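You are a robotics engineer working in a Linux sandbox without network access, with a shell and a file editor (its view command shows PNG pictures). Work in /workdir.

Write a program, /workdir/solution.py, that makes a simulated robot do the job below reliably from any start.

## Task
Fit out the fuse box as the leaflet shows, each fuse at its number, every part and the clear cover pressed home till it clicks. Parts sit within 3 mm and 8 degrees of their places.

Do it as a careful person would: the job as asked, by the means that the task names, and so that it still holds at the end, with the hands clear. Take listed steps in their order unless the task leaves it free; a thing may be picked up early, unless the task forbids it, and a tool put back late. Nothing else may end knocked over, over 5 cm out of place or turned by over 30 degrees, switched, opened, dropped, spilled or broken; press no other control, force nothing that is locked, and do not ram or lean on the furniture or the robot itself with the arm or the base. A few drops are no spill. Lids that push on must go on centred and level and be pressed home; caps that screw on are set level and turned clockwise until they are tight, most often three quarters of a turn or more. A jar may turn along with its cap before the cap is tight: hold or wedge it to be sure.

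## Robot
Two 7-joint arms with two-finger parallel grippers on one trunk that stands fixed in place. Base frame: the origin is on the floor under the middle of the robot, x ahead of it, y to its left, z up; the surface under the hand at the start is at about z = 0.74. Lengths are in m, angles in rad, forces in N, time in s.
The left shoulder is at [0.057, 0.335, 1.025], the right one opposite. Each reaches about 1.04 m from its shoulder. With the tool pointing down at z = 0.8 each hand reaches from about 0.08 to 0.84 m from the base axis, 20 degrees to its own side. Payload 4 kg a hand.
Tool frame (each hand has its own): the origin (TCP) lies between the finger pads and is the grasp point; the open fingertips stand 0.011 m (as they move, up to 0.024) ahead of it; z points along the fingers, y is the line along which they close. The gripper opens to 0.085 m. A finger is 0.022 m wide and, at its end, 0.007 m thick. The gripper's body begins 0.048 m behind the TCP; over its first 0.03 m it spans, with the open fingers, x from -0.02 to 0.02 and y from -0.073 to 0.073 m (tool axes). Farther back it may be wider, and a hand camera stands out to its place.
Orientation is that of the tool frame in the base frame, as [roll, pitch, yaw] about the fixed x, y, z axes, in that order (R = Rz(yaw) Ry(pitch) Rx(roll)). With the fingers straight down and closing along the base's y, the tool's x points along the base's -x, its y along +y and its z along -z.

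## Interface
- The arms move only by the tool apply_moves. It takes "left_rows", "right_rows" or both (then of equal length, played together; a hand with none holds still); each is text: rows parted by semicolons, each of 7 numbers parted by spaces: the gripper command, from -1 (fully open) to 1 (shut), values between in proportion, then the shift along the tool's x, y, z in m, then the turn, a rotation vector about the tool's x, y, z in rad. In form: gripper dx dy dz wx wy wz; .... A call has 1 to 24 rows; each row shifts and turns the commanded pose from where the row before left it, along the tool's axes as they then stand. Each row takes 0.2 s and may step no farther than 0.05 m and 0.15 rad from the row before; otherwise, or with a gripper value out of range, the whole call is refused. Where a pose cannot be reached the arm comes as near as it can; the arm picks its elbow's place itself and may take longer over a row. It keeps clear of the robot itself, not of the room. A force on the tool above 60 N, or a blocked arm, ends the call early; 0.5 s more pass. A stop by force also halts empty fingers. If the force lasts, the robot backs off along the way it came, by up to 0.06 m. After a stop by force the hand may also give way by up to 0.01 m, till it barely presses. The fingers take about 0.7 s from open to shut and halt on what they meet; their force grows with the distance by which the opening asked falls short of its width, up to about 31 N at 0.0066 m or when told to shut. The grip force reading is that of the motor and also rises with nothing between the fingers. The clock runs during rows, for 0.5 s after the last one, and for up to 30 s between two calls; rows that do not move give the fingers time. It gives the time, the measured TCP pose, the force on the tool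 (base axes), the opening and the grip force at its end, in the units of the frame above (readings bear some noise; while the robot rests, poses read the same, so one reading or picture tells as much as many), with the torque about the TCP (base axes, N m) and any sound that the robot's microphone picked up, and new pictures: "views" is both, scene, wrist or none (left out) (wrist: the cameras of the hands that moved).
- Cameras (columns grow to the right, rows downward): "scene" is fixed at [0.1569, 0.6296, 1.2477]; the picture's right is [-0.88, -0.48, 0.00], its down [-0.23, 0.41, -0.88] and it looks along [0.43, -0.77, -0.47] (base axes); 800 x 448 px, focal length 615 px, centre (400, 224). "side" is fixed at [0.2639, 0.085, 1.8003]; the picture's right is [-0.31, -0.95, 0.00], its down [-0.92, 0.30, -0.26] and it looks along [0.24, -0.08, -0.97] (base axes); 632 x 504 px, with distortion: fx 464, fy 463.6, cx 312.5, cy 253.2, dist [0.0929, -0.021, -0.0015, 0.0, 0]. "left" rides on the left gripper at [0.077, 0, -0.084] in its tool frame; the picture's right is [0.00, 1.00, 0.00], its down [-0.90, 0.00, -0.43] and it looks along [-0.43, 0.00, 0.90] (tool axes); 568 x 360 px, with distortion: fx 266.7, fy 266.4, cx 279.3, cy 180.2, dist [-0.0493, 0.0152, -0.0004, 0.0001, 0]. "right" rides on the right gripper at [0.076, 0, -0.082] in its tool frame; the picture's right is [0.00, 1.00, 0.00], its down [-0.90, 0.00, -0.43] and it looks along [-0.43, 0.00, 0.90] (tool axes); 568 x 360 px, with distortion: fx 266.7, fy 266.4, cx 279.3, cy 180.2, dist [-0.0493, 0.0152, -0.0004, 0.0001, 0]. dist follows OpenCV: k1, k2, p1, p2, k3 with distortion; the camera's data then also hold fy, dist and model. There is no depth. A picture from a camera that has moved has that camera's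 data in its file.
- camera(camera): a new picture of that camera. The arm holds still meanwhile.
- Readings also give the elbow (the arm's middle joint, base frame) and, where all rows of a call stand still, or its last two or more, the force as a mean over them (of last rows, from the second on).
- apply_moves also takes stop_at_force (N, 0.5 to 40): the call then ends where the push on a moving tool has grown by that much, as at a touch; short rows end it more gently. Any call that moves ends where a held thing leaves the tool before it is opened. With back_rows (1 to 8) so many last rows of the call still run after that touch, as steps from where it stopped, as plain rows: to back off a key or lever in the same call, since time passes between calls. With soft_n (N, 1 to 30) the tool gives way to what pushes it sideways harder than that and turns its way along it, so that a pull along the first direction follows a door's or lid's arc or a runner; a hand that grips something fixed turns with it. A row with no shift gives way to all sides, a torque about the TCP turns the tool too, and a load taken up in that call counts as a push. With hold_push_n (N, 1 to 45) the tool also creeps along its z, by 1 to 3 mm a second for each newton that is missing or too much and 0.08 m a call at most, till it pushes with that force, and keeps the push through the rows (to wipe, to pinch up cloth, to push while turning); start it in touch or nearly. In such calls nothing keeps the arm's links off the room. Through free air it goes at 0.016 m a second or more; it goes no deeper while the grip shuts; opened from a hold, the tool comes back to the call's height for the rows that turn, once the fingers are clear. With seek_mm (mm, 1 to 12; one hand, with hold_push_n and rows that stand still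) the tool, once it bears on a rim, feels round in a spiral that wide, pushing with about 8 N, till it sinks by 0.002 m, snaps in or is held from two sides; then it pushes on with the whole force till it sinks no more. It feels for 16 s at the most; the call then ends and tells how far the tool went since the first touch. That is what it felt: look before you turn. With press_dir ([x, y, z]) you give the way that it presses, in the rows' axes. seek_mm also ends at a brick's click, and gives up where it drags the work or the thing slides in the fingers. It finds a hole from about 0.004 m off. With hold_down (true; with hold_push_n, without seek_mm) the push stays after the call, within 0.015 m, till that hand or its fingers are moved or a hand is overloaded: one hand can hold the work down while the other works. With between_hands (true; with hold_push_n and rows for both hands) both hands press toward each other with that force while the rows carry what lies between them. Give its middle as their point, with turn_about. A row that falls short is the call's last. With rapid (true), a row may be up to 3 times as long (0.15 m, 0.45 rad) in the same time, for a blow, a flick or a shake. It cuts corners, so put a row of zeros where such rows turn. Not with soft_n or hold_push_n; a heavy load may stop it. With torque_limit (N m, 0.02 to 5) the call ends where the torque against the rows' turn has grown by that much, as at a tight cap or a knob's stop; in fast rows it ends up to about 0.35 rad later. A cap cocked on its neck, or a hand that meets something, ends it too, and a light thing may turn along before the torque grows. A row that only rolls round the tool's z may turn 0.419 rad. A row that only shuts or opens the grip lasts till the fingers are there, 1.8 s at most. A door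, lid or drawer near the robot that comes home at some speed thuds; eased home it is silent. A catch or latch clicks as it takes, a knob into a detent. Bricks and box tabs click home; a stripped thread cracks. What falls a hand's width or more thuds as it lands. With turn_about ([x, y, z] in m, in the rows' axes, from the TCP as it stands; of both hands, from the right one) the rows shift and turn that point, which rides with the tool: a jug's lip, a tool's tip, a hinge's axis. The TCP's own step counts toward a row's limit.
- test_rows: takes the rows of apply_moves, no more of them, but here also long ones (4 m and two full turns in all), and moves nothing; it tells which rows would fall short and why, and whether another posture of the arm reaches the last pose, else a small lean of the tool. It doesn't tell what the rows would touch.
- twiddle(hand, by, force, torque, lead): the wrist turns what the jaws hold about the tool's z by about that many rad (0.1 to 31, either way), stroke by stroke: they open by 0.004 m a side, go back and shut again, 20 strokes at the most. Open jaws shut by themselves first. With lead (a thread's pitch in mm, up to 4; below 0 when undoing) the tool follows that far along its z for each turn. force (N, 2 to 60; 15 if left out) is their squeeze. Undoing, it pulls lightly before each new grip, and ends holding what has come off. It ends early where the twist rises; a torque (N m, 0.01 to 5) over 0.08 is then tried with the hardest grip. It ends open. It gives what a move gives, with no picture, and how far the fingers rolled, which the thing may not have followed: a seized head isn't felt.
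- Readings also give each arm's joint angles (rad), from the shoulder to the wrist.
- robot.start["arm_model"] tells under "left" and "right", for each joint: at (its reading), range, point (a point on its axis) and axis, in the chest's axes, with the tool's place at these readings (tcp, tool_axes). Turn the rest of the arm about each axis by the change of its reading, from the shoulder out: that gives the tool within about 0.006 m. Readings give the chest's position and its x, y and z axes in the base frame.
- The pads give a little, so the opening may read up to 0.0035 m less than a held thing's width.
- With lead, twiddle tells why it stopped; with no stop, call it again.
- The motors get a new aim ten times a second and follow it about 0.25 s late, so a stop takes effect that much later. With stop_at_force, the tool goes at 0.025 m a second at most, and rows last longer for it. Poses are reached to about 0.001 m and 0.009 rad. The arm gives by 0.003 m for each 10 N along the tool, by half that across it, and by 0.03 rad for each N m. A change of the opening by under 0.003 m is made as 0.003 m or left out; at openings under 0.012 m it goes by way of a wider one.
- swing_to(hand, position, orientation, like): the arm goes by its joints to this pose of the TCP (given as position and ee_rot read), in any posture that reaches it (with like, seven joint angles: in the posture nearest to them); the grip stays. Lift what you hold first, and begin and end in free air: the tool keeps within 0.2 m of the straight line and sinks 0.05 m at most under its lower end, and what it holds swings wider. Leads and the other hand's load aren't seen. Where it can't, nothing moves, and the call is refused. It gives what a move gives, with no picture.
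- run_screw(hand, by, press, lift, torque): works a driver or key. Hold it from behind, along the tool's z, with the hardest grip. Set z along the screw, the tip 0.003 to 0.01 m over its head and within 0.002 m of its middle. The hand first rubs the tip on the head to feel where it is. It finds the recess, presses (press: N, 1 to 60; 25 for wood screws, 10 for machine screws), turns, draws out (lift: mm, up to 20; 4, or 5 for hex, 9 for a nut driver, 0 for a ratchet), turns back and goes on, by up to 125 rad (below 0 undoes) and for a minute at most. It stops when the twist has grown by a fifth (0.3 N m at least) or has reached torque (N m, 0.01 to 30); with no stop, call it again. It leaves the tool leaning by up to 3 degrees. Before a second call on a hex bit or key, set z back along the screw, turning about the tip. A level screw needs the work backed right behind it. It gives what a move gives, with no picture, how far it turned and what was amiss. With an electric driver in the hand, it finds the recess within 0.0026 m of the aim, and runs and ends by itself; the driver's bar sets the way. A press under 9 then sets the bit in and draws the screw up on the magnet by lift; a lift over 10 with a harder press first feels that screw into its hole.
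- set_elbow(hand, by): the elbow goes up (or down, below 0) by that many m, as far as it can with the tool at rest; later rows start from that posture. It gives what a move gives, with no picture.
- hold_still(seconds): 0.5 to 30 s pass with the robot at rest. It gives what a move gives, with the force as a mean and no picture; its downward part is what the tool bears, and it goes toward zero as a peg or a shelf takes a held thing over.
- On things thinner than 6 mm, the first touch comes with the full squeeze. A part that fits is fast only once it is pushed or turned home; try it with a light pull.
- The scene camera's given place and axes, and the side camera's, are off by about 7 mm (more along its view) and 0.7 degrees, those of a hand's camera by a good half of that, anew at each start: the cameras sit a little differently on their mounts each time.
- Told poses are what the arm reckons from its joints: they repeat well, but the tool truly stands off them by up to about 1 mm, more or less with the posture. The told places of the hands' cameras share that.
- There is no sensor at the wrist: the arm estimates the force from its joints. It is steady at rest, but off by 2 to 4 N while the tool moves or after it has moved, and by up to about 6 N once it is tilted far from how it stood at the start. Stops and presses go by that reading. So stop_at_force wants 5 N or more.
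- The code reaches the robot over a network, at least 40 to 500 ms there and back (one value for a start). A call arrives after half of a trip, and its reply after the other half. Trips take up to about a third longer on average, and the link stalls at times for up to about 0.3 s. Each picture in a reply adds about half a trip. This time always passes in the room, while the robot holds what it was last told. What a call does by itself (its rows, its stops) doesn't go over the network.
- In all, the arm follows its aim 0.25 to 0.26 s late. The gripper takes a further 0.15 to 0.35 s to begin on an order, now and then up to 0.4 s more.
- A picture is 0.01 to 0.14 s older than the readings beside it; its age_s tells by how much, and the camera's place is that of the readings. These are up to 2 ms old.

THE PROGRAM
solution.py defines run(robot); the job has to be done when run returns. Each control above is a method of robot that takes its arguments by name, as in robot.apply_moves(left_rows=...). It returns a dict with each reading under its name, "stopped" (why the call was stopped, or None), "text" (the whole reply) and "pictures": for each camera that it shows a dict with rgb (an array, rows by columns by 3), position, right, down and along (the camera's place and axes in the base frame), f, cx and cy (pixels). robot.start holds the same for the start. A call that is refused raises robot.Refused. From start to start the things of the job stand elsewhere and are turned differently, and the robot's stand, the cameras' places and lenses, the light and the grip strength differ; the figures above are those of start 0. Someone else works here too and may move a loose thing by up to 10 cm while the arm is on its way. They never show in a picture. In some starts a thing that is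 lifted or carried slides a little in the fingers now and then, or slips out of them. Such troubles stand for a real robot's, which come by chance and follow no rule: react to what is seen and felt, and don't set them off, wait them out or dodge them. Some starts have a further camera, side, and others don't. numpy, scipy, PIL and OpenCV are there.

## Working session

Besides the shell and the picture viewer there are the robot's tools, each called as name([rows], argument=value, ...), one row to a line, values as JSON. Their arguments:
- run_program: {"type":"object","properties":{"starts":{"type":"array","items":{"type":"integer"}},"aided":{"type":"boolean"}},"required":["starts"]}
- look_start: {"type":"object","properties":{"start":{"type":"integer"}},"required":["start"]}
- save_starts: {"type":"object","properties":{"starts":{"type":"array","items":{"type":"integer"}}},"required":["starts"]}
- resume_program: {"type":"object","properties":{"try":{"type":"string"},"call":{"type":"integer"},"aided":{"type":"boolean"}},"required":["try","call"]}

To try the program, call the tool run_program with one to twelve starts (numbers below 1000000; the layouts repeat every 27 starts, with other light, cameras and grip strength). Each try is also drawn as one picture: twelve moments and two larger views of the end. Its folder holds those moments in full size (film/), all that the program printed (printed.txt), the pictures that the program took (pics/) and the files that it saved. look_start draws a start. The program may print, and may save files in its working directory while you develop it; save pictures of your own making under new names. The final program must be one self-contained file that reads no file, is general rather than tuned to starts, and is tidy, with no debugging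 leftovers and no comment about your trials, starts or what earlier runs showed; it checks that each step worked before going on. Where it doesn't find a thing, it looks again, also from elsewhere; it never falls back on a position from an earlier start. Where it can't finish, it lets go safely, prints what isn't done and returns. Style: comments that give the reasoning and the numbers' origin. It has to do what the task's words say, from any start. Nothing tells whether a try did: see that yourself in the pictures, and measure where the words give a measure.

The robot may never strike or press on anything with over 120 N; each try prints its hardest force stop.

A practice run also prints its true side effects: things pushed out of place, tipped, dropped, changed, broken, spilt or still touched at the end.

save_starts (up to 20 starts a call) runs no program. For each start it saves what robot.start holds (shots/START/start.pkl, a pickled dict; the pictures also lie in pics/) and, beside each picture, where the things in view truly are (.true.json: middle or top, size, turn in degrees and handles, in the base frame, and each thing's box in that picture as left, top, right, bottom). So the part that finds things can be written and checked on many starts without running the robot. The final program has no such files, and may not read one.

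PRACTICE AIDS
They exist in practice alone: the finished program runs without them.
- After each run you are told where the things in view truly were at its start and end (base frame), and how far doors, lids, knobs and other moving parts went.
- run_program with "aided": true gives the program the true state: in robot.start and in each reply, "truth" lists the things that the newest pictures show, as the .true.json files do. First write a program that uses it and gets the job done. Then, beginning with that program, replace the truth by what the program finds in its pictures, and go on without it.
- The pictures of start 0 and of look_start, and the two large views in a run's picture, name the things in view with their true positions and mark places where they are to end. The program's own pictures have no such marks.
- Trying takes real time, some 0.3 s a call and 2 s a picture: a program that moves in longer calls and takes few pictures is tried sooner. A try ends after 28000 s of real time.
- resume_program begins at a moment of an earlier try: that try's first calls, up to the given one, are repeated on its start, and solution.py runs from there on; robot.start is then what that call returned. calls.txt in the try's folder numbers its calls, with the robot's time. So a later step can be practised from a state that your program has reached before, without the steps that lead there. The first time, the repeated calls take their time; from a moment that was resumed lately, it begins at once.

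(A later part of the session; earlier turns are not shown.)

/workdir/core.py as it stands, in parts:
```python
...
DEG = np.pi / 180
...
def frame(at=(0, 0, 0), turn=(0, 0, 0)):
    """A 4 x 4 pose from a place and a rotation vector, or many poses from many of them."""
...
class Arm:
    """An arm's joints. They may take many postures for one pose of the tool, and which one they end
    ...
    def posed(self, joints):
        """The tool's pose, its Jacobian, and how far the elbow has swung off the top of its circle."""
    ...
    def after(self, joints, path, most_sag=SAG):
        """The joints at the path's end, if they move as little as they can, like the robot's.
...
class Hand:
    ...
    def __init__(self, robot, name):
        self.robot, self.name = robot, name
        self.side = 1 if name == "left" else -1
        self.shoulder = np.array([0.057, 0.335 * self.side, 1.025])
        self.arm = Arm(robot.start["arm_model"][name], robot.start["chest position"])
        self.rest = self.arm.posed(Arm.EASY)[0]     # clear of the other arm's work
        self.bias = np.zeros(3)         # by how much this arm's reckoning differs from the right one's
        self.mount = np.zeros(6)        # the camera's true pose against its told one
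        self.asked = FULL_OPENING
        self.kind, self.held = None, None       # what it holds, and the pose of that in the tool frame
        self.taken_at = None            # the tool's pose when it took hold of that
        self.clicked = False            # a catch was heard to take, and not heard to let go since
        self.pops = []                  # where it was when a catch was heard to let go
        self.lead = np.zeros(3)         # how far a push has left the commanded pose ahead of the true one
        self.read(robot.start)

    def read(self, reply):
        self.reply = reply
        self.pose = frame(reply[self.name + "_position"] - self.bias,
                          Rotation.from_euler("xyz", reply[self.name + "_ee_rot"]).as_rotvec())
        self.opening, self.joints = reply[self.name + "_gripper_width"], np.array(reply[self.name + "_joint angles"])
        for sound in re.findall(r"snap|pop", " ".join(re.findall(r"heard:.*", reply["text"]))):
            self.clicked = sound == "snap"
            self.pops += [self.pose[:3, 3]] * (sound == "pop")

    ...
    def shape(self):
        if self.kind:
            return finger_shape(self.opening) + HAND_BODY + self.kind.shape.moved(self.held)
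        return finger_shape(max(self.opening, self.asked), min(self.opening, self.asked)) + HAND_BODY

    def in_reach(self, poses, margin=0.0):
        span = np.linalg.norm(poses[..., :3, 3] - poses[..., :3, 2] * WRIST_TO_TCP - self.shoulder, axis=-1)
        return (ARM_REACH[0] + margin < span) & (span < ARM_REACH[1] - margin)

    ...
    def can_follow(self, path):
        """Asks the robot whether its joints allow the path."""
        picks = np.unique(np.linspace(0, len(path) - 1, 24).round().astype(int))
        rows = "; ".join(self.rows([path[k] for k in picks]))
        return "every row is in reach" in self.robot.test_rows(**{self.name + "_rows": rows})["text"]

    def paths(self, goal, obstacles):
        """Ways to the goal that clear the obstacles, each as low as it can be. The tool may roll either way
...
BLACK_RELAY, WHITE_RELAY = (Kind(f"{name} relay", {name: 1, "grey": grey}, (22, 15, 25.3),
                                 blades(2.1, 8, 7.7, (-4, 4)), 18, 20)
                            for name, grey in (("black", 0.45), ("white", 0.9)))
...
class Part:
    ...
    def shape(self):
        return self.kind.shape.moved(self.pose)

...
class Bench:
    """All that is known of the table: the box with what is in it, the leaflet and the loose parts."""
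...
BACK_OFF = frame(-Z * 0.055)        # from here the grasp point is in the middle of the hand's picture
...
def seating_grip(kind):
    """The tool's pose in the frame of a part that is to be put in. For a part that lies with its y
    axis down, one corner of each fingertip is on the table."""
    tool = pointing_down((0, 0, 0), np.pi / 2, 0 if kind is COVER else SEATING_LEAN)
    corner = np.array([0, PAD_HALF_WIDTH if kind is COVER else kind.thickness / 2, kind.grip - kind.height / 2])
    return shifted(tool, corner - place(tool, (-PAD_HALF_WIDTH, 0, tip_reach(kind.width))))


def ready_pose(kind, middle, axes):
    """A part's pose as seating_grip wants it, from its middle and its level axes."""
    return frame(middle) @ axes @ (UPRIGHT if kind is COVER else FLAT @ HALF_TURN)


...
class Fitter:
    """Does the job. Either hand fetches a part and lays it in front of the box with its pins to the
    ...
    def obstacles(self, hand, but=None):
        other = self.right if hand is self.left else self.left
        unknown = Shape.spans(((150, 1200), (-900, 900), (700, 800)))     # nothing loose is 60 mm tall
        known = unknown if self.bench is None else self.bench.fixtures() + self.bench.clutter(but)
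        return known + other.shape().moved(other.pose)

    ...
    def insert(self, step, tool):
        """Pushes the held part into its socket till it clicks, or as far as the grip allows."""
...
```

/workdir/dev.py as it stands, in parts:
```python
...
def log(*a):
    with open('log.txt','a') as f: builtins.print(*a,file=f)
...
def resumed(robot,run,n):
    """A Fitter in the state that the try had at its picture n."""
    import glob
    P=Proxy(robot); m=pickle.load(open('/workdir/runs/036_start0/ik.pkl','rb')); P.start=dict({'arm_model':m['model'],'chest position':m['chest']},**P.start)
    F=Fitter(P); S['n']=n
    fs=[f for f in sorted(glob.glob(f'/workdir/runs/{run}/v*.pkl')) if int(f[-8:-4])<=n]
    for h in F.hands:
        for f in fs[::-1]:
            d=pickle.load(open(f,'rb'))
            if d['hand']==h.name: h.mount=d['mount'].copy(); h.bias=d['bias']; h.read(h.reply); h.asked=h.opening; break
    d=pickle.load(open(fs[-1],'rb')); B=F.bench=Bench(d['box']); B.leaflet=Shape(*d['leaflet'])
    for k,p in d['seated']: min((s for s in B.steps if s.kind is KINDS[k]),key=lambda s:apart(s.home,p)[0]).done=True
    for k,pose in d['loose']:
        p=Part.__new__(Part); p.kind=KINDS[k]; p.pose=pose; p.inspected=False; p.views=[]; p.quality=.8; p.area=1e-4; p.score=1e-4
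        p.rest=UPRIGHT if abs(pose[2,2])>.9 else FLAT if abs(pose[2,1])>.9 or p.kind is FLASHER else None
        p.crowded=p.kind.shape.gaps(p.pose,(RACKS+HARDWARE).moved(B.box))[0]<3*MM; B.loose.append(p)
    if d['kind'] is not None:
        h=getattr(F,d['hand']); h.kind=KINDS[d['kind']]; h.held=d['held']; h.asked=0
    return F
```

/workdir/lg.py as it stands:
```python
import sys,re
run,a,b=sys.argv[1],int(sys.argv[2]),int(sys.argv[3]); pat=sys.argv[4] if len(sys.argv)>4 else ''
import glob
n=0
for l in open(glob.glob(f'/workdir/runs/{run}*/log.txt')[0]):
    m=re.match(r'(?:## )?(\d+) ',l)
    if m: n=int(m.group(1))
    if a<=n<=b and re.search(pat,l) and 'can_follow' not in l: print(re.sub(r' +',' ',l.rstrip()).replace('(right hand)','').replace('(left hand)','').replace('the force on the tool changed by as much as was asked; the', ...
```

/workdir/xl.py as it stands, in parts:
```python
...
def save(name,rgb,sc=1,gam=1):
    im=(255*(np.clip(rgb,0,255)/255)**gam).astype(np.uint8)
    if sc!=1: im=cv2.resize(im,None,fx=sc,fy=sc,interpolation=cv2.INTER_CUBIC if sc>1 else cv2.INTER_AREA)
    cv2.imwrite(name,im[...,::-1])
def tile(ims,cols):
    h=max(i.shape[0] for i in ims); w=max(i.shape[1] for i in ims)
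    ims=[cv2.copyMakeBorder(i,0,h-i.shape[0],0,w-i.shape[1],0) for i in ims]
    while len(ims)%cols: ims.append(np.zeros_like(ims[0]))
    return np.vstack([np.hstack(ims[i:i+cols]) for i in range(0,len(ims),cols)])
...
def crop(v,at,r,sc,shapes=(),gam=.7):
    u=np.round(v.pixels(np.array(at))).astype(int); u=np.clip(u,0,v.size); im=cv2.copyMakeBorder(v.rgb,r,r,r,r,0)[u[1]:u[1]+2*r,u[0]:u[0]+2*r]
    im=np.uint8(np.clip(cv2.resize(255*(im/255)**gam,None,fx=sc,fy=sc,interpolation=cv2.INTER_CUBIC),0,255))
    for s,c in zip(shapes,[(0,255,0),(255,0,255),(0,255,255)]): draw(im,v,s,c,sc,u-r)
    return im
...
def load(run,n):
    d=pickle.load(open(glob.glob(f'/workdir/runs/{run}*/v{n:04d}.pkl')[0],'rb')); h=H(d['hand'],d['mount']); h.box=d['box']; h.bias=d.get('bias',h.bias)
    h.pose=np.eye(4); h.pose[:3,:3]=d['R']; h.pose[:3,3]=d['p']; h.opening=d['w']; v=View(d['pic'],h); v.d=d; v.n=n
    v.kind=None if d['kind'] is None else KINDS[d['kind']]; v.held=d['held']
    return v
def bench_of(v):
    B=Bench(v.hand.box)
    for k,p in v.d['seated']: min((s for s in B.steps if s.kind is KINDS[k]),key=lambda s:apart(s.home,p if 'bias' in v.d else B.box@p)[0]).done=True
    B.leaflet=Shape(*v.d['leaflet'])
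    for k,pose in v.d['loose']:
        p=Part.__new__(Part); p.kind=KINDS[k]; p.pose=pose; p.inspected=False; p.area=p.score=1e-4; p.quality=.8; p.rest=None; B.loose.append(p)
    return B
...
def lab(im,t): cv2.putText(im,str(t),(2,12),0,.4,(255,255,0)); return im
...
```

```bash
cd /workdir && python lg.py 039_start119 515 640 | grep -v "look$" | cut -c1-165 | awk '/##|new|gone|inspected|chosen|REFUSED|track|take r|take\/|touch_down|take_back|grope|left the/'; echo; python lg.py 039_start119 965 1000 | grep -v "look$" | cut -c1-165 | awk '/##|new|gone|inspected|chosen|grips|REFUSED|track|take r|take\/|touch_down|take_back|grope|left the/'; echo;  python lg.py 039_start123 465 580 | grep -v "look$" | cut -c1-165 | awk '/##|new|gone|inspected|chosen|REFUSED|track|take r|touch_down|take_back|grope|left the/'
```

```text
 inspected blue 15 A fuse -> blue 15 A fuse [657.4 398.9 743.4] flat head 159 cant 0 q 0.83 cr 1
 track True blue 15 A fuse [527.8 309.8 763.7] free head 138 cant 67 q 0.68 cr 1 moved [-0.5 0.5 0. ] 0.0
 chosen axis 0 off 0 lean 19 tilt 19 open 32 tiplow 754.2 aside 0 at [535. 309.6 785.9]
533 933s put_in/fetch/touch_down l 10 6 [535.5 309.5 786.4] w31.6 F [ 1. -1. -2.]
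## 535 t=937 cpu=91 real=1580 blue 15 A fuse: the fingers did not close on it as planned
 inspected blue 15 A fuse -> blue 15 A fuse [528. 309.4 763.8] free head 135 cant 67 q 0.69 cr 1
 track True blue 15 A fuse [528.5 309.8 763.8] free head 135 cant 67 q 0.69 cr 1 moved [0.5 0.4 0. ] 0.0
 chosen axis 0 off 0 lean 18 tilt 18 open 32 tiplow 754.4 aside 4 at [536. 313.1 785.8]
553 970s put_in/fetch/touch_down l 10 6 [536.3 313.4 786.1] w32.0 F [-0. -1. 1.]
## 555 t=973 cpu=95 real=1639 blue 15 A fuse: the fingers did not close on it as planned
 new blue 15 A fuse [644.9 396.4 750.2] edge head 168 cant 90 q 0.81 cr 1
 inspected blue 15 A fuse -> blue 15 A fuse [528.3 309.1 763.5] free head 135 cant 68 q 0.70 cr 1
 inspected blue 15 A fuse -> blue 15 A fuse [657.4 398.8 743.3] free head 159 cant 7 q 0.87 cr 1
 track True blue 15 A fuse [527.6 308.8 763.5] free head 135 cant 68 q 0.70 cr 1 moved [-0.7 -0.3 0. ] 0.0
 chosen axis 0 off 0 lean 26 tilt 17 open 32 tiplow 755.5 aside 8 at [534.7 307.7 788.8]
587 1035s put_in/fetch/touch_down l 10 6 [534.9 308.1 789.4] w32.0 F [-0. 0. -0.]
## 589 t=1038 cpu=104 real=1738 blue 15 A fuse: the fingers did not close on it as planned
 inspected blue 15 A fuse -> blue 15 A fuse [527.8 309.4 764.3] free head 141 cant 67 q 0.68 cr 1
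 track True blue 15 A fuse [528.3 310.4 764.3] free head 141 cant 67 q 0.68 cr 1 moved [0.5 0.9 0. ] 0.0
 chosen axis 0 off 0 lean 20 tilt 20 open 32 tiplow 754.7 aside -0 at [535.9 310.5 786.6]
610 1078s put_in/fetch/touch_down l 10 6 [536.7 310.9 786.4] w31.6 F [ 1. -0. 1.]
611 1080s put_in/fetch/take l 1 [539.3 310.8 791. ] w0.0 F [ 1. -0. 1.] in row 1 : the held thing left the tool; the commanded pose is now the
## 611 t=1080 cpu=108 real=1800 blue 15 A fuse: the left arm stopped: stopped in row 1 : the held thing left the tool; the commanded pose is now the measured one
 inspected blue 15 A fuse -> blue 15 A fuse [526.5 308.3 764.6] free head -67 cant 77 q 0.66 cr 1
 track True blue 15 A fuse [527.4 308.9 764.6] free head -67 cant 77 q 0.66 cr 1 moved [0.9 0.5 0. ] 0.0
 chosen axis 1 off 0 lean 13 tilt -13 open 18 tiplow 756.4 aside -0 at [527.4 304.9 785.6]
631 1115s put_in/fetch/touch_down l 10 6 [527.3 305.6 783.8] w17.7 F [-1. 0. 0.]
633 1118s put_in/fetch/take/draw_up l 1 14 [527.2 305.1 795.8] w6.0 F [-2. -1. -0.]
634 1119s put_in/fetch/take/draw_up/rise l 2 [527.2 306.1 829.1] w6.0 F [-0. -1. -0.]
638 1125s put_in/fetch/lay_down/touch_down l 6 6 [417.5 112.5 776.5] w6.0 F [-2. -1. 0.] in row 6 : TOUCH c

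## 978 t=1721 cpu=139 real=2867 purple 3 A fuse is home
 grips left 0 [] 0.2s
 grips right 0 [] 0.0s
## 978 t=1721 cpu=140 real=2868 blue 15 A fuse: no hand can get at it
 inspected blue 15 A fuse -> blue 15 A fuse [657.2 398.6 743.4] flat head 158 cant 0 q 0.88 cr 1
 grips left 6 5.1 axis 2 off 18 lean 0 tilt -0 open 33 tiplow 741.8 aside -4 0.3s
 grips right 0 [] 0.1s
 track True blue 15 A fuse [657.6 398.7 743.4] flat head 158 cant 0 q 0.88 cr 1 moved [0.4 0.1 0. ] 0.0
 chosen axis 2 off 18 lean 0 tilt -0 open 33 tiplow 741.8 aside -4 at [661.4 396.1 767. ]
997 1756s put_in/fetch/touch_down l 12 6 [662.8 396.6 763.6] w33.7 F [-2. -2. 4.]
999 1759s put_in/fetch/take/draw_up l 1 14 [662.3 396. 774.3] w19.6 F [-1. -2. 1.]
1000 1760s put_in/fetch/take/draw_up/rise l 2 [662.4 396.7 808.9] w19.6 F [-4. -2. -1.]

 inspected green 30 A fuse -> green 30 A fuse [666.5 325.2 748.3] free head -165 cant 23 q 0.92 cr 1
 track True green 30 A fuse [666.1 325.2 748.3] free head -165 cant 23 q 0.92 cr 1 moved [-0.4 -0. 0. ] 0.0
 chosen axis 0 off 12 lean 11 tilt 11 open 33 tiplow 743.5 aside -4 at [661.1 327.5 773.5]
477 838s put_in/fetch/touch_down l 10 6 [661.1 327.2 772.5] w31.9 F [ 1. -1. 0.]
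## 479 t=841 cpu=94 real=1422 green 30 A fuse: the fingers did not close on it as planned
 inspected green 30 A fuse -> green 30 A fuse [653.8 323.5 745.1] free head -162 cant 13 q 0.90 cr 1
 track True green 30 A fuse [653.9 323.1 745.1] free head -162 cant 13 q 0.90 cr 1 moved [ 0.1 -0.4 0. ] 0.0
 chosen axis 0 off 0 lean 13 tilt 13 open 32 tiplow 740.7 aside -0 at [648.8 321.1 771.5]
497 873s put_in/fetch/touch_down l 10 6 [648.6 321.2 771.7] w31.6 F [-0. -1. 0.]
## 499 t=876 cpu=98 real=1480 green 30 A fuse: the fingers did not close on it as planned
 inspected green 30 A fuse -> green 30 A fuse [655.4 324.7 745.4] free head -161 cant 12 q 0.89 cr 1
 track True green 30 A fuse [655.6 324.5 745.4] free head -161 cant 12 q 0.89 cr 1 moved [ 0.2 -0.2 0. ] 0.0
 chosen axis 0 off 0 lean 12 tilt 12 open 32 tiplow 741.1 aside -0 at [651.1 322.6 771.5]
518 909s put_in/fetch/touch_down l 10 6 [650.7 323. 770.4] w31.6 F [-1. 0. -1.]
## 520 t=912 cpu=102 real=1536 green 30 A fuse: the fingers did not close on it as planned
 inspected green 30 A fuse -> green 30 A fuse [653.6 323.2 745. ] free head -162 cant 9 q 0.90 cr 1
 track True green 30 A fuse [653.5 323. 745. ] free head -162 cant 9 q 0.90 cr 1 moved [-0.1 -0.2 0. ] 0.0
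 chosen axis 0 off 0 lean 9 tilt 9 open 32 tiplow 742.8 aside 0 at [650.1 321.5 772.1]
539 944s put_in/fetch/touch_down l 10 6 [650.6 321.6 772.5] w31.1 F [0. 0. 0.]
## 541 t=947 cpu=105 real=1588 green 30 A fuse: the fingers did not close on it as planned
 inspected green 30 A fuse -> green 30 A fuse [653.5 323.1 745. ] free head -162 cant 7 q 0.90 cr 1
 track True green 30 A fuse [653.7 322.9 745. ] free head -162 cant 7 q 0.90 cr 1 moved [ 0.2 -0.2 0. ] 0.0
 chosen axis 2 off 18 lean 1 tilt 1 open 36 tiplow 743.6 aside 8 at [646. 320.2 769.7]
561 983s put_in/fetch/touch_down l 12 6 [646.9 319.7 764.6] w36.4 F [-0. 1. 1.]
569 998s put_in/fetch/lay_down/touch_down l 6 6 [433.4 136. 765.3] w19.9 F [-1. -1. 0.] in row 6 : TOUCH c
 new green 30 A fuse [427.5 133.9 742.5] flat head -14 cant 0 q 0.92 cr 0
 track True green 30 A fuse [427.3 134.3 742.5] flat head -15 cant 0 q 0.92 cr 0 moved [-0.3 0.4 -0. ] 0.1
 chosen axis 0 off 0 lean 60 tilt -0 open 32 tiplow 740.1 aside -7 at [422.4 115.5 761.4]
```

```bash
cd /workdir && cat tmp/d3.py; python lg.py 039_start119 500 530 'look|inspected|new'; python lg.py 039_start123 480 500 'look|inspected|new|take'; cat > tmp/cv.py <<'EOF'
import glob,re
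for f in sorted(glob.glob('runs/03[479]_start*/log.txt')):
    L=open(f).read().split('\n'); k=[i for i,l in enumerate(L) if 'track True cover' in l]
    if not k: continue
    out=[]
    for l in L[k[0]:]:
        if 'insert' in l and 'push' in l:
            m=re.search(r'r \d+ ([\d.]+) .*F \[(.*?)\] foot \[(.*?)\] ?(heard: \w+)?',l)
            out.append(('w' if 'wiggle' in l else '')+m.group(1)[:2].strip()+':'+','.join(m.group(3).split())+(' F'+','.join(x[:-1] for x in m.group(2).split()[:2])+' SNAP' if m.group(4) else ''))
    print(f[5:17],' | '.join(out)[:200])
EOF
python tmp/cv.py
```

```text
import sys; sys.path.insert(0,'/workdir')
from xl import *
# usage: d3.py scale cols gamma run:n,n@x,y,z ...   crop round a place with the loose parts drawn
sc,cols,gam=float(sys.argv[1]),int(sys.argv[2]),float(sys.argv[3]); ims=[]
for a in sys.argv[4:]:
    a,at=a.split('@'); at=np.array(eval(at))/1e3; run,ns=a.split(':')
    for n in ns.split(','):
        v=load(run,int(n)); B=bench_of(v); sh=[p.shape() for p in B.loose if np.linalg.norm(p.middle-at)<.03]
        ims.append(lab(crop(v,at,int(130/sc),sc,sh,gam=gam),f'{run[-3:]}:{v.n}'))
        u=np.round(v.pixels(at)).astype(int); r=int(130/sc); cm=cv2.copyMakeBorder(np.uint8(classmap(v)/255),r,r,r,r,0)[max(u[1],0):u[1]+2*r,max(u[0],0):u[0]+2*r]
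        ims.append(cv2.resize(cm,None,fx=sc,fy=sc,interpolation=cv2.INTER_NEAREST))
save('tmp/a.png',tile(ims,cols))
505 put_in/locate/inspect look
509 put_in/locate/inspect look
514 put_in/locate/inspect look
 inspected blue 15 A fuse -> blue 15 A fuse [528.3 309.3 763.7] free head 138 cant 67 q 0.68 cr 1
519 put_in/locate/inspect look
523 put_in/locate/inspect look
526 put_in/locate/inspect look
 inspected blue 15 A fuse -> blue 15 A fuse [657.4 398.9 743.4] flat head 159 cant 0 q 0.83 cr 1
484 put_in/locate/inspect look
488 put_in/locate/inspect look
491 put_in/locate/inspect look
 inspected green 30 A fuse -> green 30 A fuse [653.8 323.5 745.1] free head -162 cant 13 q 0.90 cr 1
495 put_in/fetch/approach look
498 875s put_in/fetch/take l 1 [648.5 321.2 771.7] w0.0 F [-1. -1. -0.]
499 876s put_in/fetch/take l 1 [648.5 321.2 771.8] w26.0 F [-0. -1. 0.]
034_start55/ 7:-0.8,0.7,8.7 | 24:-0.,0.3,-7.2 F9,4 SNAP
034_start56/ 7:-0.2,0.1,7.3 | 24:0.,-0.7,-7.9 F10,2 SNAP
034_start60/ 7:-0.2,-0.4,-0.5 | 24:0.8,-0.2,-6.9 F2,0 SNAP
034_start61/ 7:-0.5,0.3,0.5 | 24:0.4,-0.2,-7.1 F3,2 SNAP
034_start62/ 7:-0.7,0.3,1. | 24:-0.,-0.3,-7.2 F1,0 SNAP
034_start63/ 7:-0.7,-0.2,11. | 24:-1.7,-1.5,0.7 | w24:-1.8,-1.5,0.6 | w33:0.6,0.3,-9.2 F9,4 SNAP
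034_start64/ 7:-0.2,-0.,-2.1 | 24:-0.1,-0.6,-7.1 F-0,-0 SNAP
034_start68/ 7:-0.2,-0.3,4.6 | 24:0.5,-0.2,-7.3 F6,4 SNAP
034_start74/ 7:-0.7,0.,6. | 24:-0.1,0.,-6.9 F5,4 SNAP
034_start80/ 7:-0.6,-0.5,-1.3 | 24:-0.,0.1,-7.1 F5,2 SNAP
037_start103 7:-0.2,-0.2,-0.2 | 24:0.3,-1.,-6.8 F1,-0 SNAP
037_start106 7:-0.6,0.6,0.2 | 24:-0.3,-0.4,-6.3 F4,-1 SNAP
039_start118 7:-0.5,-0.,4.5 | 24:-0.2,-1.5,-7.4 F3,0 SNAP
039_start119 7:-0.8,0.6,6.7 | 24:-1.4,-0.8,0.4 | w24:-1.4,-0.7,0.3 | w33:-1.8,-0.5,-0.4 | 7:-0.5,0.1,10.6 | 24:-2.,-1.3,0.7 | w24:-2.1,-1.1,0.5 | w33:-2.3,-0.2,-0.5 | 7:-1.3,0.4,6.6 | 24:0.8,-0.1,-7.2 F10,7 SNAP
039_start120 7:-1.,0.4,10. | 24:0.1,-0.4,-7.3 F7,-0 SNAP
039_start122 7:-0.5,0.9,12.1 | 24:-2.3,-1.7,-0. | w24:-2.3,-1.6,-0. | w33:0.6,-0.2,-10.1 F8,3 SNAP
039_start123 7:-0.8,0.2,11.2 | 24:-2.7,-1.4,0.5 | w24:-0.1,0.1,-8.8 F5,5 SNAP
039_start128 7:-1.2,0.5,2.8 | 24:-0.,-0.3,-7.2 F4,2 SNAP
039_start129 7:0.1,-0.,1.1 | 24:0.,-0.2,-6.8 F2,4 SNAP
039_start130 7:0.2,-0.,12.2 | 24:-1.9,-1.,0.3 | w24:0.5,0.8,-8.4 F6,5 SNAP
039_start131 7:0.,-0.4,-2.2 | 24:0.8,-0.2,-7.1 F-0,-1 SNAP
039_start132 7:0.1,-0.1,6.7 | 24:0.2,0.,-5. F8,2 SNAP
039_start133 7:-0.4,-0.5,-0.4 | 24:0.3,-0.,-7.5 F1,-2 SNAP
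039_start134 7:-0.1,0.2,3.6 | 24:-0.6,0.7,-7. F2,3 SNAP
```

```bash
cd /workdir && python - <<'EOF'
import sys; sys.path.insert(0,'/workdir')
from xl import *
ims=[]
for run,ns,at in (('039_start119',(505,509,514,531),(528,310,760)),('039_start123',(484,488,491,495),(654,323,745))):
    at=np.array(at)/1e3
    for n in ns:
        try: v=load(run,n)
        except Exception as e: print(n,e); continue
        B=bench_of(v); sh=[p.shape() for p in B.loose if np.linalg.norm(p.middle-at)<.03]
        ims.append(lab(crop(v,at,40,4,sh),f'{run[-3:]}:{v.n}'))
save('tmp/a.png',tile(ims,4))
EOF
```

```text
(no output)
```

View /workdir/tmp/a.png

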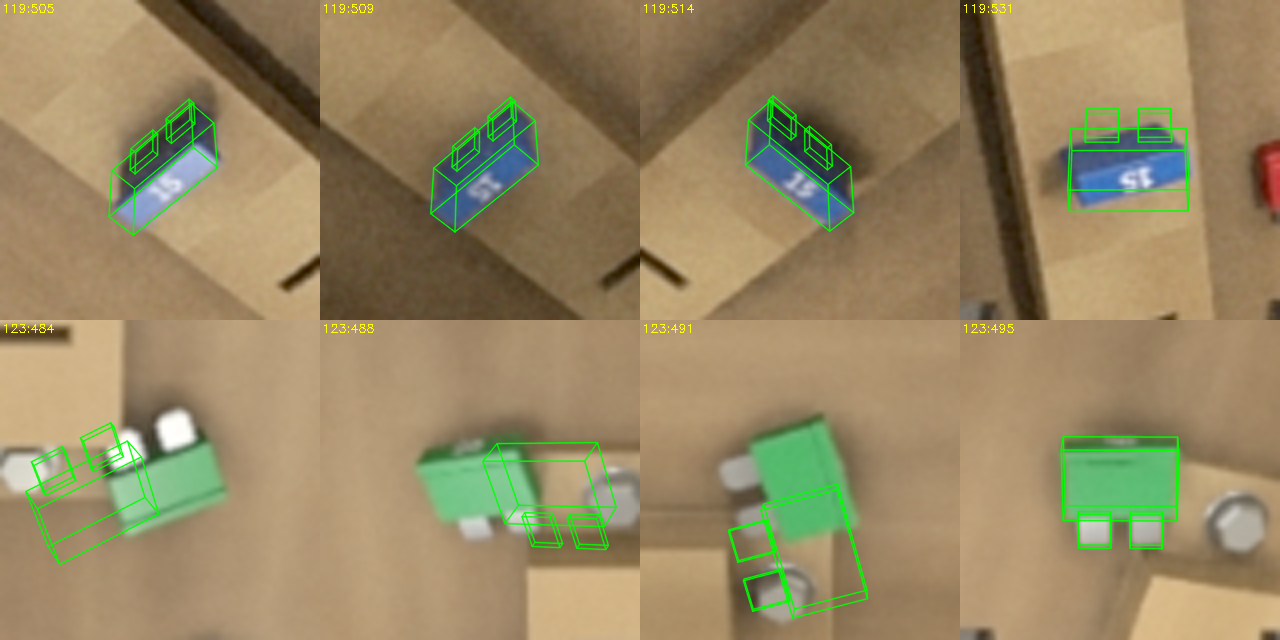

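```bash
cd /workdir && for s in 118 122 123 128 131 134; do grep -h "igniter" runs/039_start$s/log.txt | cut -c1-150 | head -8; echo; done; cat xl.py | head -40
```

```text
   new igniter [ 504.6 -164.   751.4] flat head -70 cant 0 q 0.86 cr 0
   track True igniter [ 504.4 -164.1  751.4] flat head -69 cant 0 q 0.86 cr 0 moved [-0.3 -0.1  0. ] 1.3
   new igniter [429.9  82.2 751.3] flat head 164 cant 0 q 0.92 cr 0
   track False igniter [429.5  79.8 751.3] flat head 164 cant 0 q 0.92 cr 0 moved [-0.3 -2.4 -0. ] 0.3
## 544 t=796 cpu=106 real=1348 igniter: it does not lie as was thought
   inspected igniter -> igniter [429.9  81.4 751.3] flat head -16 cant 0 q 0.87 cr 0
   track True igniter [429.3  79.4 751.3] flat head -16 cant 0 q 0.87 cr 0 moved [-0.6 -2.   0. ] 0.0
## 581 t=846 cpu=110 real=1428 igniter is home

   new igniter [ 500.  -362.9  752.1] flat head 86 cant 0 q 0.88 cr 0
   track True igniter [ 501.1 -363.7  752.1] flat head 86 cant 0 q 0.88 cr 0 moved [ 1.2 -0.8  0. ] 0.3
   new igniter [445.9  34.  752.1] flat head 164 cant 0 q 0.90 cr 0
   track False igniter [445.4  33.1 752.1] flat head 165 cant 0 q 0.90 cr 0 moved [-0.5 -0.9 -0. ] 0.3
## 349 t=619 cpu=73 real=996 igniter: it does not lie as was thought
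   inspected igniter -> igniter [445.8  33.7 752.1] flat head -14 cant 0 q 0.87 cr 0
   track True igniter [446.2  32.4 752.1] flat head -14 cant 0 q 0.87 cr 0 moved [ 0.4 -1.3  0. ] 0.0
## 386 t=682 cpu=77 real=1095 igniter is home

   new igniter [ 477.6 -385.4  751.9] flat head -175 cant 0 q 0.88 cr 0
   track True igniter [ 476.5 -385.   751.9] flat head -175 cant 0 q 0.88 cr 0 moved [-1.2  0.4 -0. ] 0.3
   new igniter [427.7 105.3 751.7] flat head 164 cant 0 q 0.90 cr 0
   track False igniter [426.8 104.9 751.7] flat head 164 cant 0 q 0.90 cr 0 moved [-0.9 -0.4 -0. ] 0.2
## 366 t=641 cpu=81 real=1089 igniter: it does not lie as was thought
   inspected igniter -> igniter [427.4 105.2 751.7] flat head -15 cant 0 q 0.87 cr 0
   track True igniter [428.2 106.1 751.7] flat head -15 cant 0 q 0.87 cr 0 moved [0.8 1.  0. ] 0.0
## 403 t=704 cpu=84 real=1195 igniter is home

   new igniter [ 473.5 -241.8  751.6] flat head -173 cant 0 q 0.84 cr 0
   track True igniter [ 473.4 -241.6  751.6] flat head -174 cant 0 q 0.84 cr 0 moved [-0.1  0.2 -0. ] 0.3
   new igniter [427.2  92.7 751.6] flat head 165 cant 0 q 0.91 cr 0
   track False igniter [426.7  93.1 751.6] flat head 164 cant 0 q 0.91 cr 0 moved [-0.5  0.4 -0. ] 0.6
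## 439 t=706 cpu=117 real=1261 igniter: it does not lie as was thought
   inspected igniter -> igniter [426.5  93.7 751.6] flat head -16 cant 0 q 0.87 cr 0
   track True igniter [426.7  92.8 751.6] flat head -16 cant 0 q 0.87 cr 0 moved [ 0.2 -0.9  0. ] 0.0
## 476 t=760 cpu=121 real=1346 igniter is home

   new igniter [ 710.  -304.6  752.5] flat head -15 cant 0 q 0.91 cr 0
   track True igniter [ 710.4 -304.7  752.5] flat head -15 cant 0 q 0.91 cr 0 moved [ 0.4 -0.1 -0. ] 0.4
   new igniter [376.9 191.3 752.2] flat head 162 cant 0 q 0.91 cr 0
   track False igniter [376.8 190.8 752.2] flat head 162 cant 0 q 0.91 cr 0 moved [-0.1 -0.5  0. ] 0.6
## 396 t=682 cpu=101 real=1186 igniter: it does not lie as was thought
   inspected igniter -> igniter [376.9 191.9 752.2] flat head -15 cant 0 q 0.87 cr 0
   track True igniter [376.9 190.9 752.2] flat head -15 cant 0 q 0.87 cr 0 moved [ 0. -1.  0.] 0.0
## 434 t=744 cpu=105 real=1286 igniter is home

   new igniter [548.3 -95.9 751.3] flat head 16 cant 0 q 0.91 cr 1
   inspected igniter -> igniter [548.4 -96.  751.3] flat head 16 cant 0 q 0.83 cr 1
   track True igniter [548.5 -96.1 751.3] flat head 16 cant 0 q 0.83 cr 1 moved [ 0.1 -0.1  0. ] 0.0
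   new igniter [418.8 102.6 751.3] flat head 164 cant 0 q 0.91 cr 0
   track False igniter [419.3 102.4 751.3] flat head 163 cant 0 q 0.91 cr 0 moved [ 0.5 -0.2 -0. ] 0.2
## 396 t=607 cpu=105 real=1075 igniter: it does not lie as was thought
   inspected igniter -> igniter [419.1 102.9 751.3] flat head -15 cant 0 q 0.86 cr 0
   track True igniter [419.4 103.  751.3] flat head -15 cant 0 q 0.86 cr 0 moved [0.3 0.1 0. ] 0.0

# experiment helpers on top of core
from core import *
import pickle,time,os,glob,json
np.set_printoptions(suppress=True,precision=2,linewidth=170)
def shot(h,tag):
    pic=h.robot.camera(camera=h.name)['pictures'][h.name]
    pickle.dump(dict(pic=pic,p=h.pose[:3,3],R=h.pose[:3,:3],w=h.opening,hand=h.name),open(tag+'.pkl','wb'))
    return View(pic,h)
class H:
    def __init__(s,name='right',mount=None): s.name=name; s.bias=np.zeros(3); s.mount=np.zeros(6) if mount is None else np.array(mount,float)
def mk(f,hs):
    d=pickle.load(open(f,'rb')); h=hs[d['hand']] if isinstance(hs,dict) else hs
    h.pose=np.eye(4); h.pose[:3,:3]=d['R']; h.pose[:3,3]=d['p']; h.opening=d['w']; v=View(d['pic'],h); v.file=f; return v
def truth(s):
    T={}
    for f in glob.glob(f'/workdir/shots/{s}/pics/*.true.json'):
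        for t in json.load(open(f))['things']: T[(t['name'],tuple(t['centre']))]=t
    return list(T.values())
def start_no(): return int(os.getcwd().split('start')[-1])
def save(name,rgb,sc=1,gam=1):
    im=(255*(np.clip(rgb,0,255)/255)**gam).astype(np.uint8)
    if sc!=1: im=cv2.resize(im,None,fx=sc,fy=sc,interpolation=cv2.INTER_CUBIC if sc>1 else cv2.INTER_AREA)
    cv2.imwrite(name,im[...,::-1])
def tile(ims,cols):
    h=max(i.shape[0] for i in ims); w=max(i.shape[1] for i in ims)
    ims=[cv2.copyMakeBorder(i,0,h-i.shape[0],0,w-i.shape[1],0) for i in ims]
    while len(ims)%cols: ims.append(np.zeros_like(ims[0]))
    return np.vstack([np.hstack(ims[i:i+cols]) for i in range(0,len(ims),cols)])
def rundir(s): return glob.glob(f'/workdir/runs/02[45]_start{s}')[0]
def hands(s):
    C=pickle.load(open('/workdir/tmp/cal.pkl','rb')); hs={}
    for n in('left','right'):
        m,b=C.get((s,n),(None,C[s,'right' if (s,'right') in C else 'left'][1])); hs[n]=H(n,m); hs[n].box=b
    return hs
def views(s,pat='*'):
    hs=hands(s); return [mk(f,hs) for f in sorted(glob.glob(f'{rundir(s)}/{pat}.pkl'))]
SS=[1,2,6,7,9,11,14,15,20,23,26]
def draw(im,v,shape,col=(0,255,0),sc=1,off=(0,0)):
    C=shape.corners().reshape(-1,8,3)
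    for c in C:
```

```bash
cd /workdir && cat src/d_box.py; sed -n 140,218p src/c_see.py
```

```text
# ---------------------------------------------------------------- the fuse box

# Sizes in mm, measured in close pictures. The box's frame has its origin in the middle of the top
# of the fuse block, x toward the relays and y toward the 30 A end.
TABLE, BOX_HEIGHT = 0.74, 31 * MM
SLACK = [0.4, 0.4, 0.4, 1, 1, 1]
FUSE_SLOTS = [(0, 56 - 16 * k, 0) for k in range(8)]
RELAY_SOCKETS = [(68, 56 - 36 * k, 6) for k in range(4)]
FLASHER_SLOT, IGNITER_SOCKET, DIODE_SLOT = (68, -94, 2), (36, -146, 5), (0, -98, 0)
PLATE = Shape.spans(((-39, 111), (-192, 108), (-31, -21)))
# Each socket: the middle of its top, and the half sizes of its outside and of its hole.
SOCKETS = ([((0, 0, 0), (12.35, 64.35), None)] + [(at, None, (8.5, 1.7)) for at in FUSE_SLOTS]
           + [(at, (14.65, 10.9), (12.0, 8.35)) for at in RELAY_SOCKETS]
           + [(FLASHER_SLOT, (15.35, 15.35), (9.9, 1.65)), (IGNITER_SOCKET, (21.3, 12.3), (15.9, 7.3)),
              (DIODE_SLOT, (12.35, 8.3), (8.5, 1.7))])
BOX_EDGES = Edges([row for at, *halves in SOCKETS for half, sign in zip(halves, (1, -1)) if half
                   for row in Edges.rim(*at, *half, sign)])


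def spot_box(view, near=None):
    """How well the box's pattern of grey sockets on black shows in the picture, and at what pose."""
    pitch = 1.5
    xs, ys = np.arange(-16, 90, pitch), np.arange(-165, 75, pitch)
    pattern = np.zeros((len(xs), len(ys)), np.float32)
    for (x, y, _), *halves in SOCKETS:
        for half, shade in zip(halves, (1, 0)):
            if half:
                pattern[np.ix_(np.abs(xs - x) < half[0], np.abs(ys - y) < half[1])] = shade
    if near is None:
        near, margin, yaws = frame(view.on_level(view.centre, TABLE + BOX_HEIGHT)[0]), 180, np.arange(-12, 13, 3)
    else:
        margin, yaws = 36, (-1.5, 0, 1.5)
    rows, columns = (np.arange(span[0] - margin, span[-1] + margin, pitch) * MM for span in (xs, ys))
    finds = []
    # Several heights are tried, since the camera may sit 15 mm off along its line of sight.
    for yaw, rise in grid(yaws, np.arange(-16, 25, 8)):
        plane = near @ frame(Z * rise * MM, Z * yaw * DEG)
        grey = np.log(view.plan(np.float32(view.rgb.min(-1)), plane, rows, columns) + 8)
        _, match, _, (column, row) = cv2.minMaxLoc(cv2.matchTemplate(grey, pattern, cv2.TM_CCOEFF_NORMED))
        finds.append((match, plane @ frame(np.array([row * pitch - margin, column * pitch - margin, -3]) * MM)))
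    return max(finds, key=lambda find: find[0])


def box_edges(view, pose, screen=Shape()):
    return BOX_EDGES.only(view.sees(place(pose, BOX_EDGES.points), screen))


def calibrate(hand, views, rough):
    """Finds the box's pose and the camera's true place on the hand from views all round the box.
    Gives the box's pose, or None where too few views fitted."""
    step, good = np.zeros(6), []
    for view in views:
        # Each view is first made to fit by itself; what all have in common then goes to the mount.
        error = inverse(view.pose) @ rough @ inverse(spot_box(view, rough)[1]) @ view.pose
        view.slack[:] = np.r_[error[:3, 3], turn_of(error)] / MM
        share, = adjust(lambda: [(view, lambda: rough, box_edges(view, rough))], [view.slack], [[30] * 6],
                        (5, 4, 3, 2, 1.5))
        if share > 0.6:
            good.append(view)
    if len(good) < 4:
        return None
    adjust(lambda: [(view, lambda: nudged(rough, step), box_edges(view, rough)) for view in good],
           [hand.mount, step, *[view.slack for view in good]],
           [[5, 5, 8, 10, 10, 10], [30, 30, 1, 1, 1, 50], *[SLACK] * len(good)], (1.5, 1.5, 1.5))
    return nudged(rough, step)


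def rod(a, b, radius):
    """A round rod from a to b, in mm, as two crossed bars."""
    a, b = np.array([a, b]) * MM
    along = unit(b - a)
    across, pose = unit(np.cross(Z, along)), frame((a + b) / 2)
    pose[:3, :3] = np.transpose([along, across, np.cross(along, across)])
    half = np.linalg.norm(b - a) / 2 + 3 * MM
    return Shape([pose] * 2, [(half, radius * MM, radius * MM / 2), (half, radius * MM / 2, radius * MM)])


# What is bolted down round the box: four wooden racks (x, half width, y from and to, top), their
# feet and bolts, and the cable.
RACK_SPANS = [(-19, 16, 168, 328, -17), (81, 16, 168, 328, -17), (-19, 18, -452, -272, -16), (81, 22, -452, -272, -13.5)]
RACKS = Shape.spans(*[((x - half, x + half), (a - foot, b + foot), (-31, -27.5 if foot else top))
                      for x, half, a, b, top in RACK_SPANS for foot in (0, 20)])
BOLTS = Shape.spans(*[((x - 6, x + 6), (y - 6, y + 6), (-31, -23))
                      for x, _, a, b, _ in RACK_SPANS for y in (a - 10, b + 10)],
                    *[((x - 6, x + 6), (y - 6, y + 6), (-21, -16.5)) for x in (-28, 100) for y in (-181, 97)])
CABLE_PATH = [(67, -164, -14), (67, -198, -14), (80, -209, -17), (100, -217, -23), (139, -217, -24)]
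GROMMET = Shape.spans(((-13.5, 13.5), (-5.6, 5.6), (0, 4))).moved(
    frame(np.array([139, -217, -31]) * MM, np.outer((0, 45, 90, 135), Z * DEG)))      # a disc, as an octagon
CABLE = sum((rod(a, b, 6.5) for a, b in zip(CABLE_PATH, CABLE_PATH[1:])), GROMMET)
CASE = Shape.spans(((-31.5, 96), (-167, 80), (-21, -8)))
BLOCKS = Shape.spans(*[((x - half[0], x + half[0]), (y - half[1], y + half[1]), (-8, z))
                       for (x, y, z), half, _ in SOCKETS if half])
TABLE_TOP = Shape.spans(((-400, 600), (-900, 900), (-90, -31)))
TABLE_AREA = Shape.spans(((-345, 600), (-655, 570), (-31, 60)))      # the room over the table, short of its edges
HARDWARE = PLATE + CASE + BLOCKS + BOLTS + CABLE
# The colours that the box itself shows: the case, what is on it, and the plate's rim round it.
LABELS = Shape.spans(*[((x - 4, x + 4), ys, (-9, -8)) for x, ys in ((-23, (-111, 62)), (45, (-106, 71)), (4, (-155, -137)))])
RIM = Shape.spans(*[(xs, (-192, 108), (-31, -21)) for xs in ((-39, -31), (95, 111))],
                  *[((-39, 111), ys, (-31, -21)) for ys in ((-192, -166), (79, 108))])
BOX_LOOKS = [(CASE, ["black"]), (BLOCKS + BOLTS + CABLE, NEUTRAL), (RIM, ["blue", "black", "grey"])]
        """A level rectangle, in mm."""
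        middle, rows = np.array([x, y, z]) * MM, []
        for out, reach, along in ((X, half_x, Y * half_y), (Y, half_y, X * half_x)):
            for side in (-1, 1):
                at = middle + side * out * reach * MM
                rows += cls.line(at - along * MM, at + along * MM, side * out, sign, 3 * MM)
        return rows

    def only(self, keep):
        return Edges(self.table[keep])

    def in_picture(self, view, pose):
        """Pixel and outward normal of each point."""
        pixels, ahead, outside = view.pixels(place(pose, [self.points, self.points + self.along * MM,
                                                          self.points + self.out * MM]))
        normals = unit(ahead - pixels)[:, ::-1] * (-1, 1)
        return pixels, normals * np.where(((outside - pixels) * normals).sum(1) < 0, -1, 1)[:, None]


def steps_across(view, pixels, normals, sign, offsets):
    """How sharply the colour changes across each edge point, at these offsets (pixels) from it."""
    spots = pixels[:, None] + normals[:, None] * offsets[:, None]
    across = normals[:, None] * 0.75
    along = across[..., ::-1] * (-1, 1)
    change = sum(view.colours(spots - across + k * along) - view.colours(spots + across + k * along)
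                 for k in (-1, 0, 1)) / 3
    grey = change.mean(-1)
    # Hue counts double where the sign isn't known: shadows change the brightness alone.
    either = np.sqrt(grey ** 2 + 4 * change.var(-1))
    return np.where(sign[:, None] == 0, either, grey * sign[:, None])


def snap(view, pose, edges, reach):
    """Moves each edge point to the sharpest step within reach (pixels). Gives the points, the
    pixels found, their normals and a weight that is 0 where no step shows."""
    pixels, normals = edges.in_picture(view, pose)
    offsets = np.arange(-reach, reach + 0.01, 0.25)
    steps = steps_across(view, pixels, normals, edges.sign, offsets)
    steps = cv2.GaussianBlur(steps, (9, 1), 2, borderType=cv2.BORDER_REPLICATE) if len(steps) else steps
    peaks = (steps[:, 1:-1] >= steps[:, :-2]) & (steps[:, 1:-1] > steps[:, 2:])
    liked = peaks * steps[:, 1:-1] * np.exp(-0.5 * (offsets[1:-1] / reach) ** 2)
    best, rows = liked.argmax(1) + 1, np.arange(len(steps))
    before, top, after = (steps[rows, best + k] for k in (-1, 0, 1))
    fine = np.clip(0.5 * (before - after) / np.minimum(before - 2 * top + after, -1e-6), -1, 1)
    weight = np.clip((top - 2) / 8, 0, 1) * (liked.max(1) > 0)      # grain is about 2 grey levels
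    return edges.points, pixels + normals * (offsets[best] + 0.25 * fine)[:, None], normals, weight


def adjust(sightings, unknowns, spreads, reaches):
    """Fits the unknowns (arrays, changed in place) to the edges in the pictures.

    sightings() lists (view, function that gives the model's pose, edges). Each unknown is drawn
    toward 0 by its spread. Gives, for each sighting, the share of its edge points that fit."""
    spreads = np.concatenate(spreads).astype(float)
    slots = [(array, k) for array in unknowns for k in range(len(array))]
    for reach in reaches:
        found = [(view, pose, snap(view, pose(), edges, reach)) for view, pose, edges in sightings()]
        weight = np.concatenate([marks[3] for _, _, marks in found])

        def misses():
            return np.concatenate([((view.pixels(place(pose(), points)) - pixels) * normals).sum(1)
                                   for view, pose, (points, pixels, normals, _) in found])

        miss, slope = misses(), []
        for array, k in slots:
            array[k] += 0.01
            slope.append((misses() - miss) / 0.01)
            array[k] -= 0.01
        slope, now, step = np.transpose(slope), np.concatenate(unknowns), np.zeros(len(slots))
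        for width in reach / np.array([2, 3, 4, 5]):
            # Neighbouring points err together, so each counts as good to one pixel only.
            trust = weight / (1 + ((miss + slope @ step) / width) ** 2)
            step = -np.linalg.solve(slope.T @ (slope * trust[:, None]) + np.diag(spreads ** -2),
                                    slope.T @ (trust * miss) + now / spreads ** 2)
        for (array, k), change in zip(slots, step):
            array[k] += change
    good = (np.abs(misses()) < 0.7) & (weight > 0.2)
    ends = np.cumsum([len(marks[3]) for _, _, marks in found])
    return [part.mean() if len(part) else 0.0 for part in np.split(good, ends[:-1])]
```

```bash
cd /workdir && cat > tmp/sim.py <<'EOF'
import sys; sys.path.insert(0,'/workdir')
from xl import *
import core
M=pickle.load(open('/workdir/runs/036_start0/ik.pkl','rb'))
class Rob:
    """kinematics only"""
    Refused=KeyError
    def __init__(s):
        s.arms={n:Arm(M['model'][n],M['chest']) for n in('left','right')}; s.j={n:Arm.EASY.copy() for n in s.arms}; s.w=dict(left=.085,right=.085)
        s.start=dict(s.rep(),**{'arm_model':M['model'],'chest position':M['chest']}); s.rows=0; s.swings=0
    def rep(s):
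        r=dict(text='',stopped=None)
        for n,a in s.arms.items():
            T=a.posed(s.j[n])[0]; r.update({n+'_position':T[:3,3],n+'_ee_rot':Rotation.from_matrix(T[:3,:3]).as_euler('xyz'),n+'_gripper_width':s.w[n],n+'_joint angles':s.j[n]})
        return r
    def test_rows(s,**k): return dict(text='every row is in reach')
    def apply_moves(s,**k):
        for n,a in s.arms.items():
            if n+'_rows' in k:
                T=a.posed(s.j[n])[0]
                for row in k[n+'_rows'].split(';'):
                    v=np.array(row.split(),float); T=T@frame(v[1:4],v[4:]); j=a.after(s.j[n],[T],9); s.rows+=1
                    if j is not None: s.j[n]=j
        return s.rep()
    def swing_to(s,hand,like,**k): s.j[hand]=np.array(like); s.swings+=1; return s.rep()
def fitter(bx,by):
    R=Rob(); F=Fitter(R); F.bench=Bench(frame((bx,by,.771))); return R,F
def setj(F,R,j,n='right'): R.j[n]=np.array(j,float); getattr(F,n).read(R.rep())
EOF
cat > tmp/s1.py <<'EOF'
from sim import *
R,F=fitter(.597,-.068); h=F.right
print(h.arm.low,h.arm.high)
kind=WHITE_RELAY
for head in(-5,-15,-25):
  print('heading',head)
  for x in (.39,.41,.43,.45,.47):
    row=''
    for y in np.arange(-.1,.26,.03):
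        axes=frame(turn=Z*head*DEG); tool=ready_pose(kind,(x,y,.7475),axes)@seating_grip(kind)
        setj(F,R,Arm.EASY); h.asked=R.w['right']=.034; h.read(R.rep())
        if not h.in_reach(tool,.04): row+='   . '; continue
        ps=list(h.paths(tool@BACK_OFF,F.obstacles(h))); sags=[]
        for p in ps:
            j=h.joints; m=0
            for g in [*p,tool]:
                j=h.arm.after(j,[g],9)
                if j is None: m=999*DEG; break
                m=max(m,h.arm.posed(j)[2])
            sags.append(m/DEG)
        row+=f'{min(sags):4.0f} '
    print(x,row)
EOF
cd tmp && OMP_NUM_THREADS=1 python s1.py
```

```text
[-3.05 -2.2  -3.05  0.03 -3.05 -2.04 -3.05] [3.05 2.2  3.05 2.53 3.05 2.04 3.05]
heading -5
0.39    .    .    .    .    .   10   13   15   17   19   21   22 
0.41   27    8    6    5    6    9   11   14   16   18   19   21 
0.43   57   60   64   64   27   23   23   23   24   24   25   26 
0.45   56   59   62   64   64   38   34   33   32   31   31   31 
0.47   55   58   60   63   65   64   48   40   40   34   34   37 
heading -15
0.39    .    .    .    .    .    .    .    .   21   22   23   24 
0.41    .    .    .    .    .    .    .   21   21   22   23   24 
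0.43    .    .    .    .    .    .   18   20   22   22   23   24 
0.45    .    .    .    .   12   14   17   19   21   22   23   24 
0.47   64   14    5    8   11   13   15   18   19   21   22   24 
heading -25
0.39    .    .    .    .    .    .    .    .    .    .   21   20 
0.41    .    .    .    .    .    .    .    .    .   20   21   22 
0.43    .    .    .    .    .    .    .    .   20   21   21   22 
0.45    .    .    .    .    .    .    .   19   20   21   22   22 
0.47    .    .    .    .    .    .   19   19   20   21   22   23 
```

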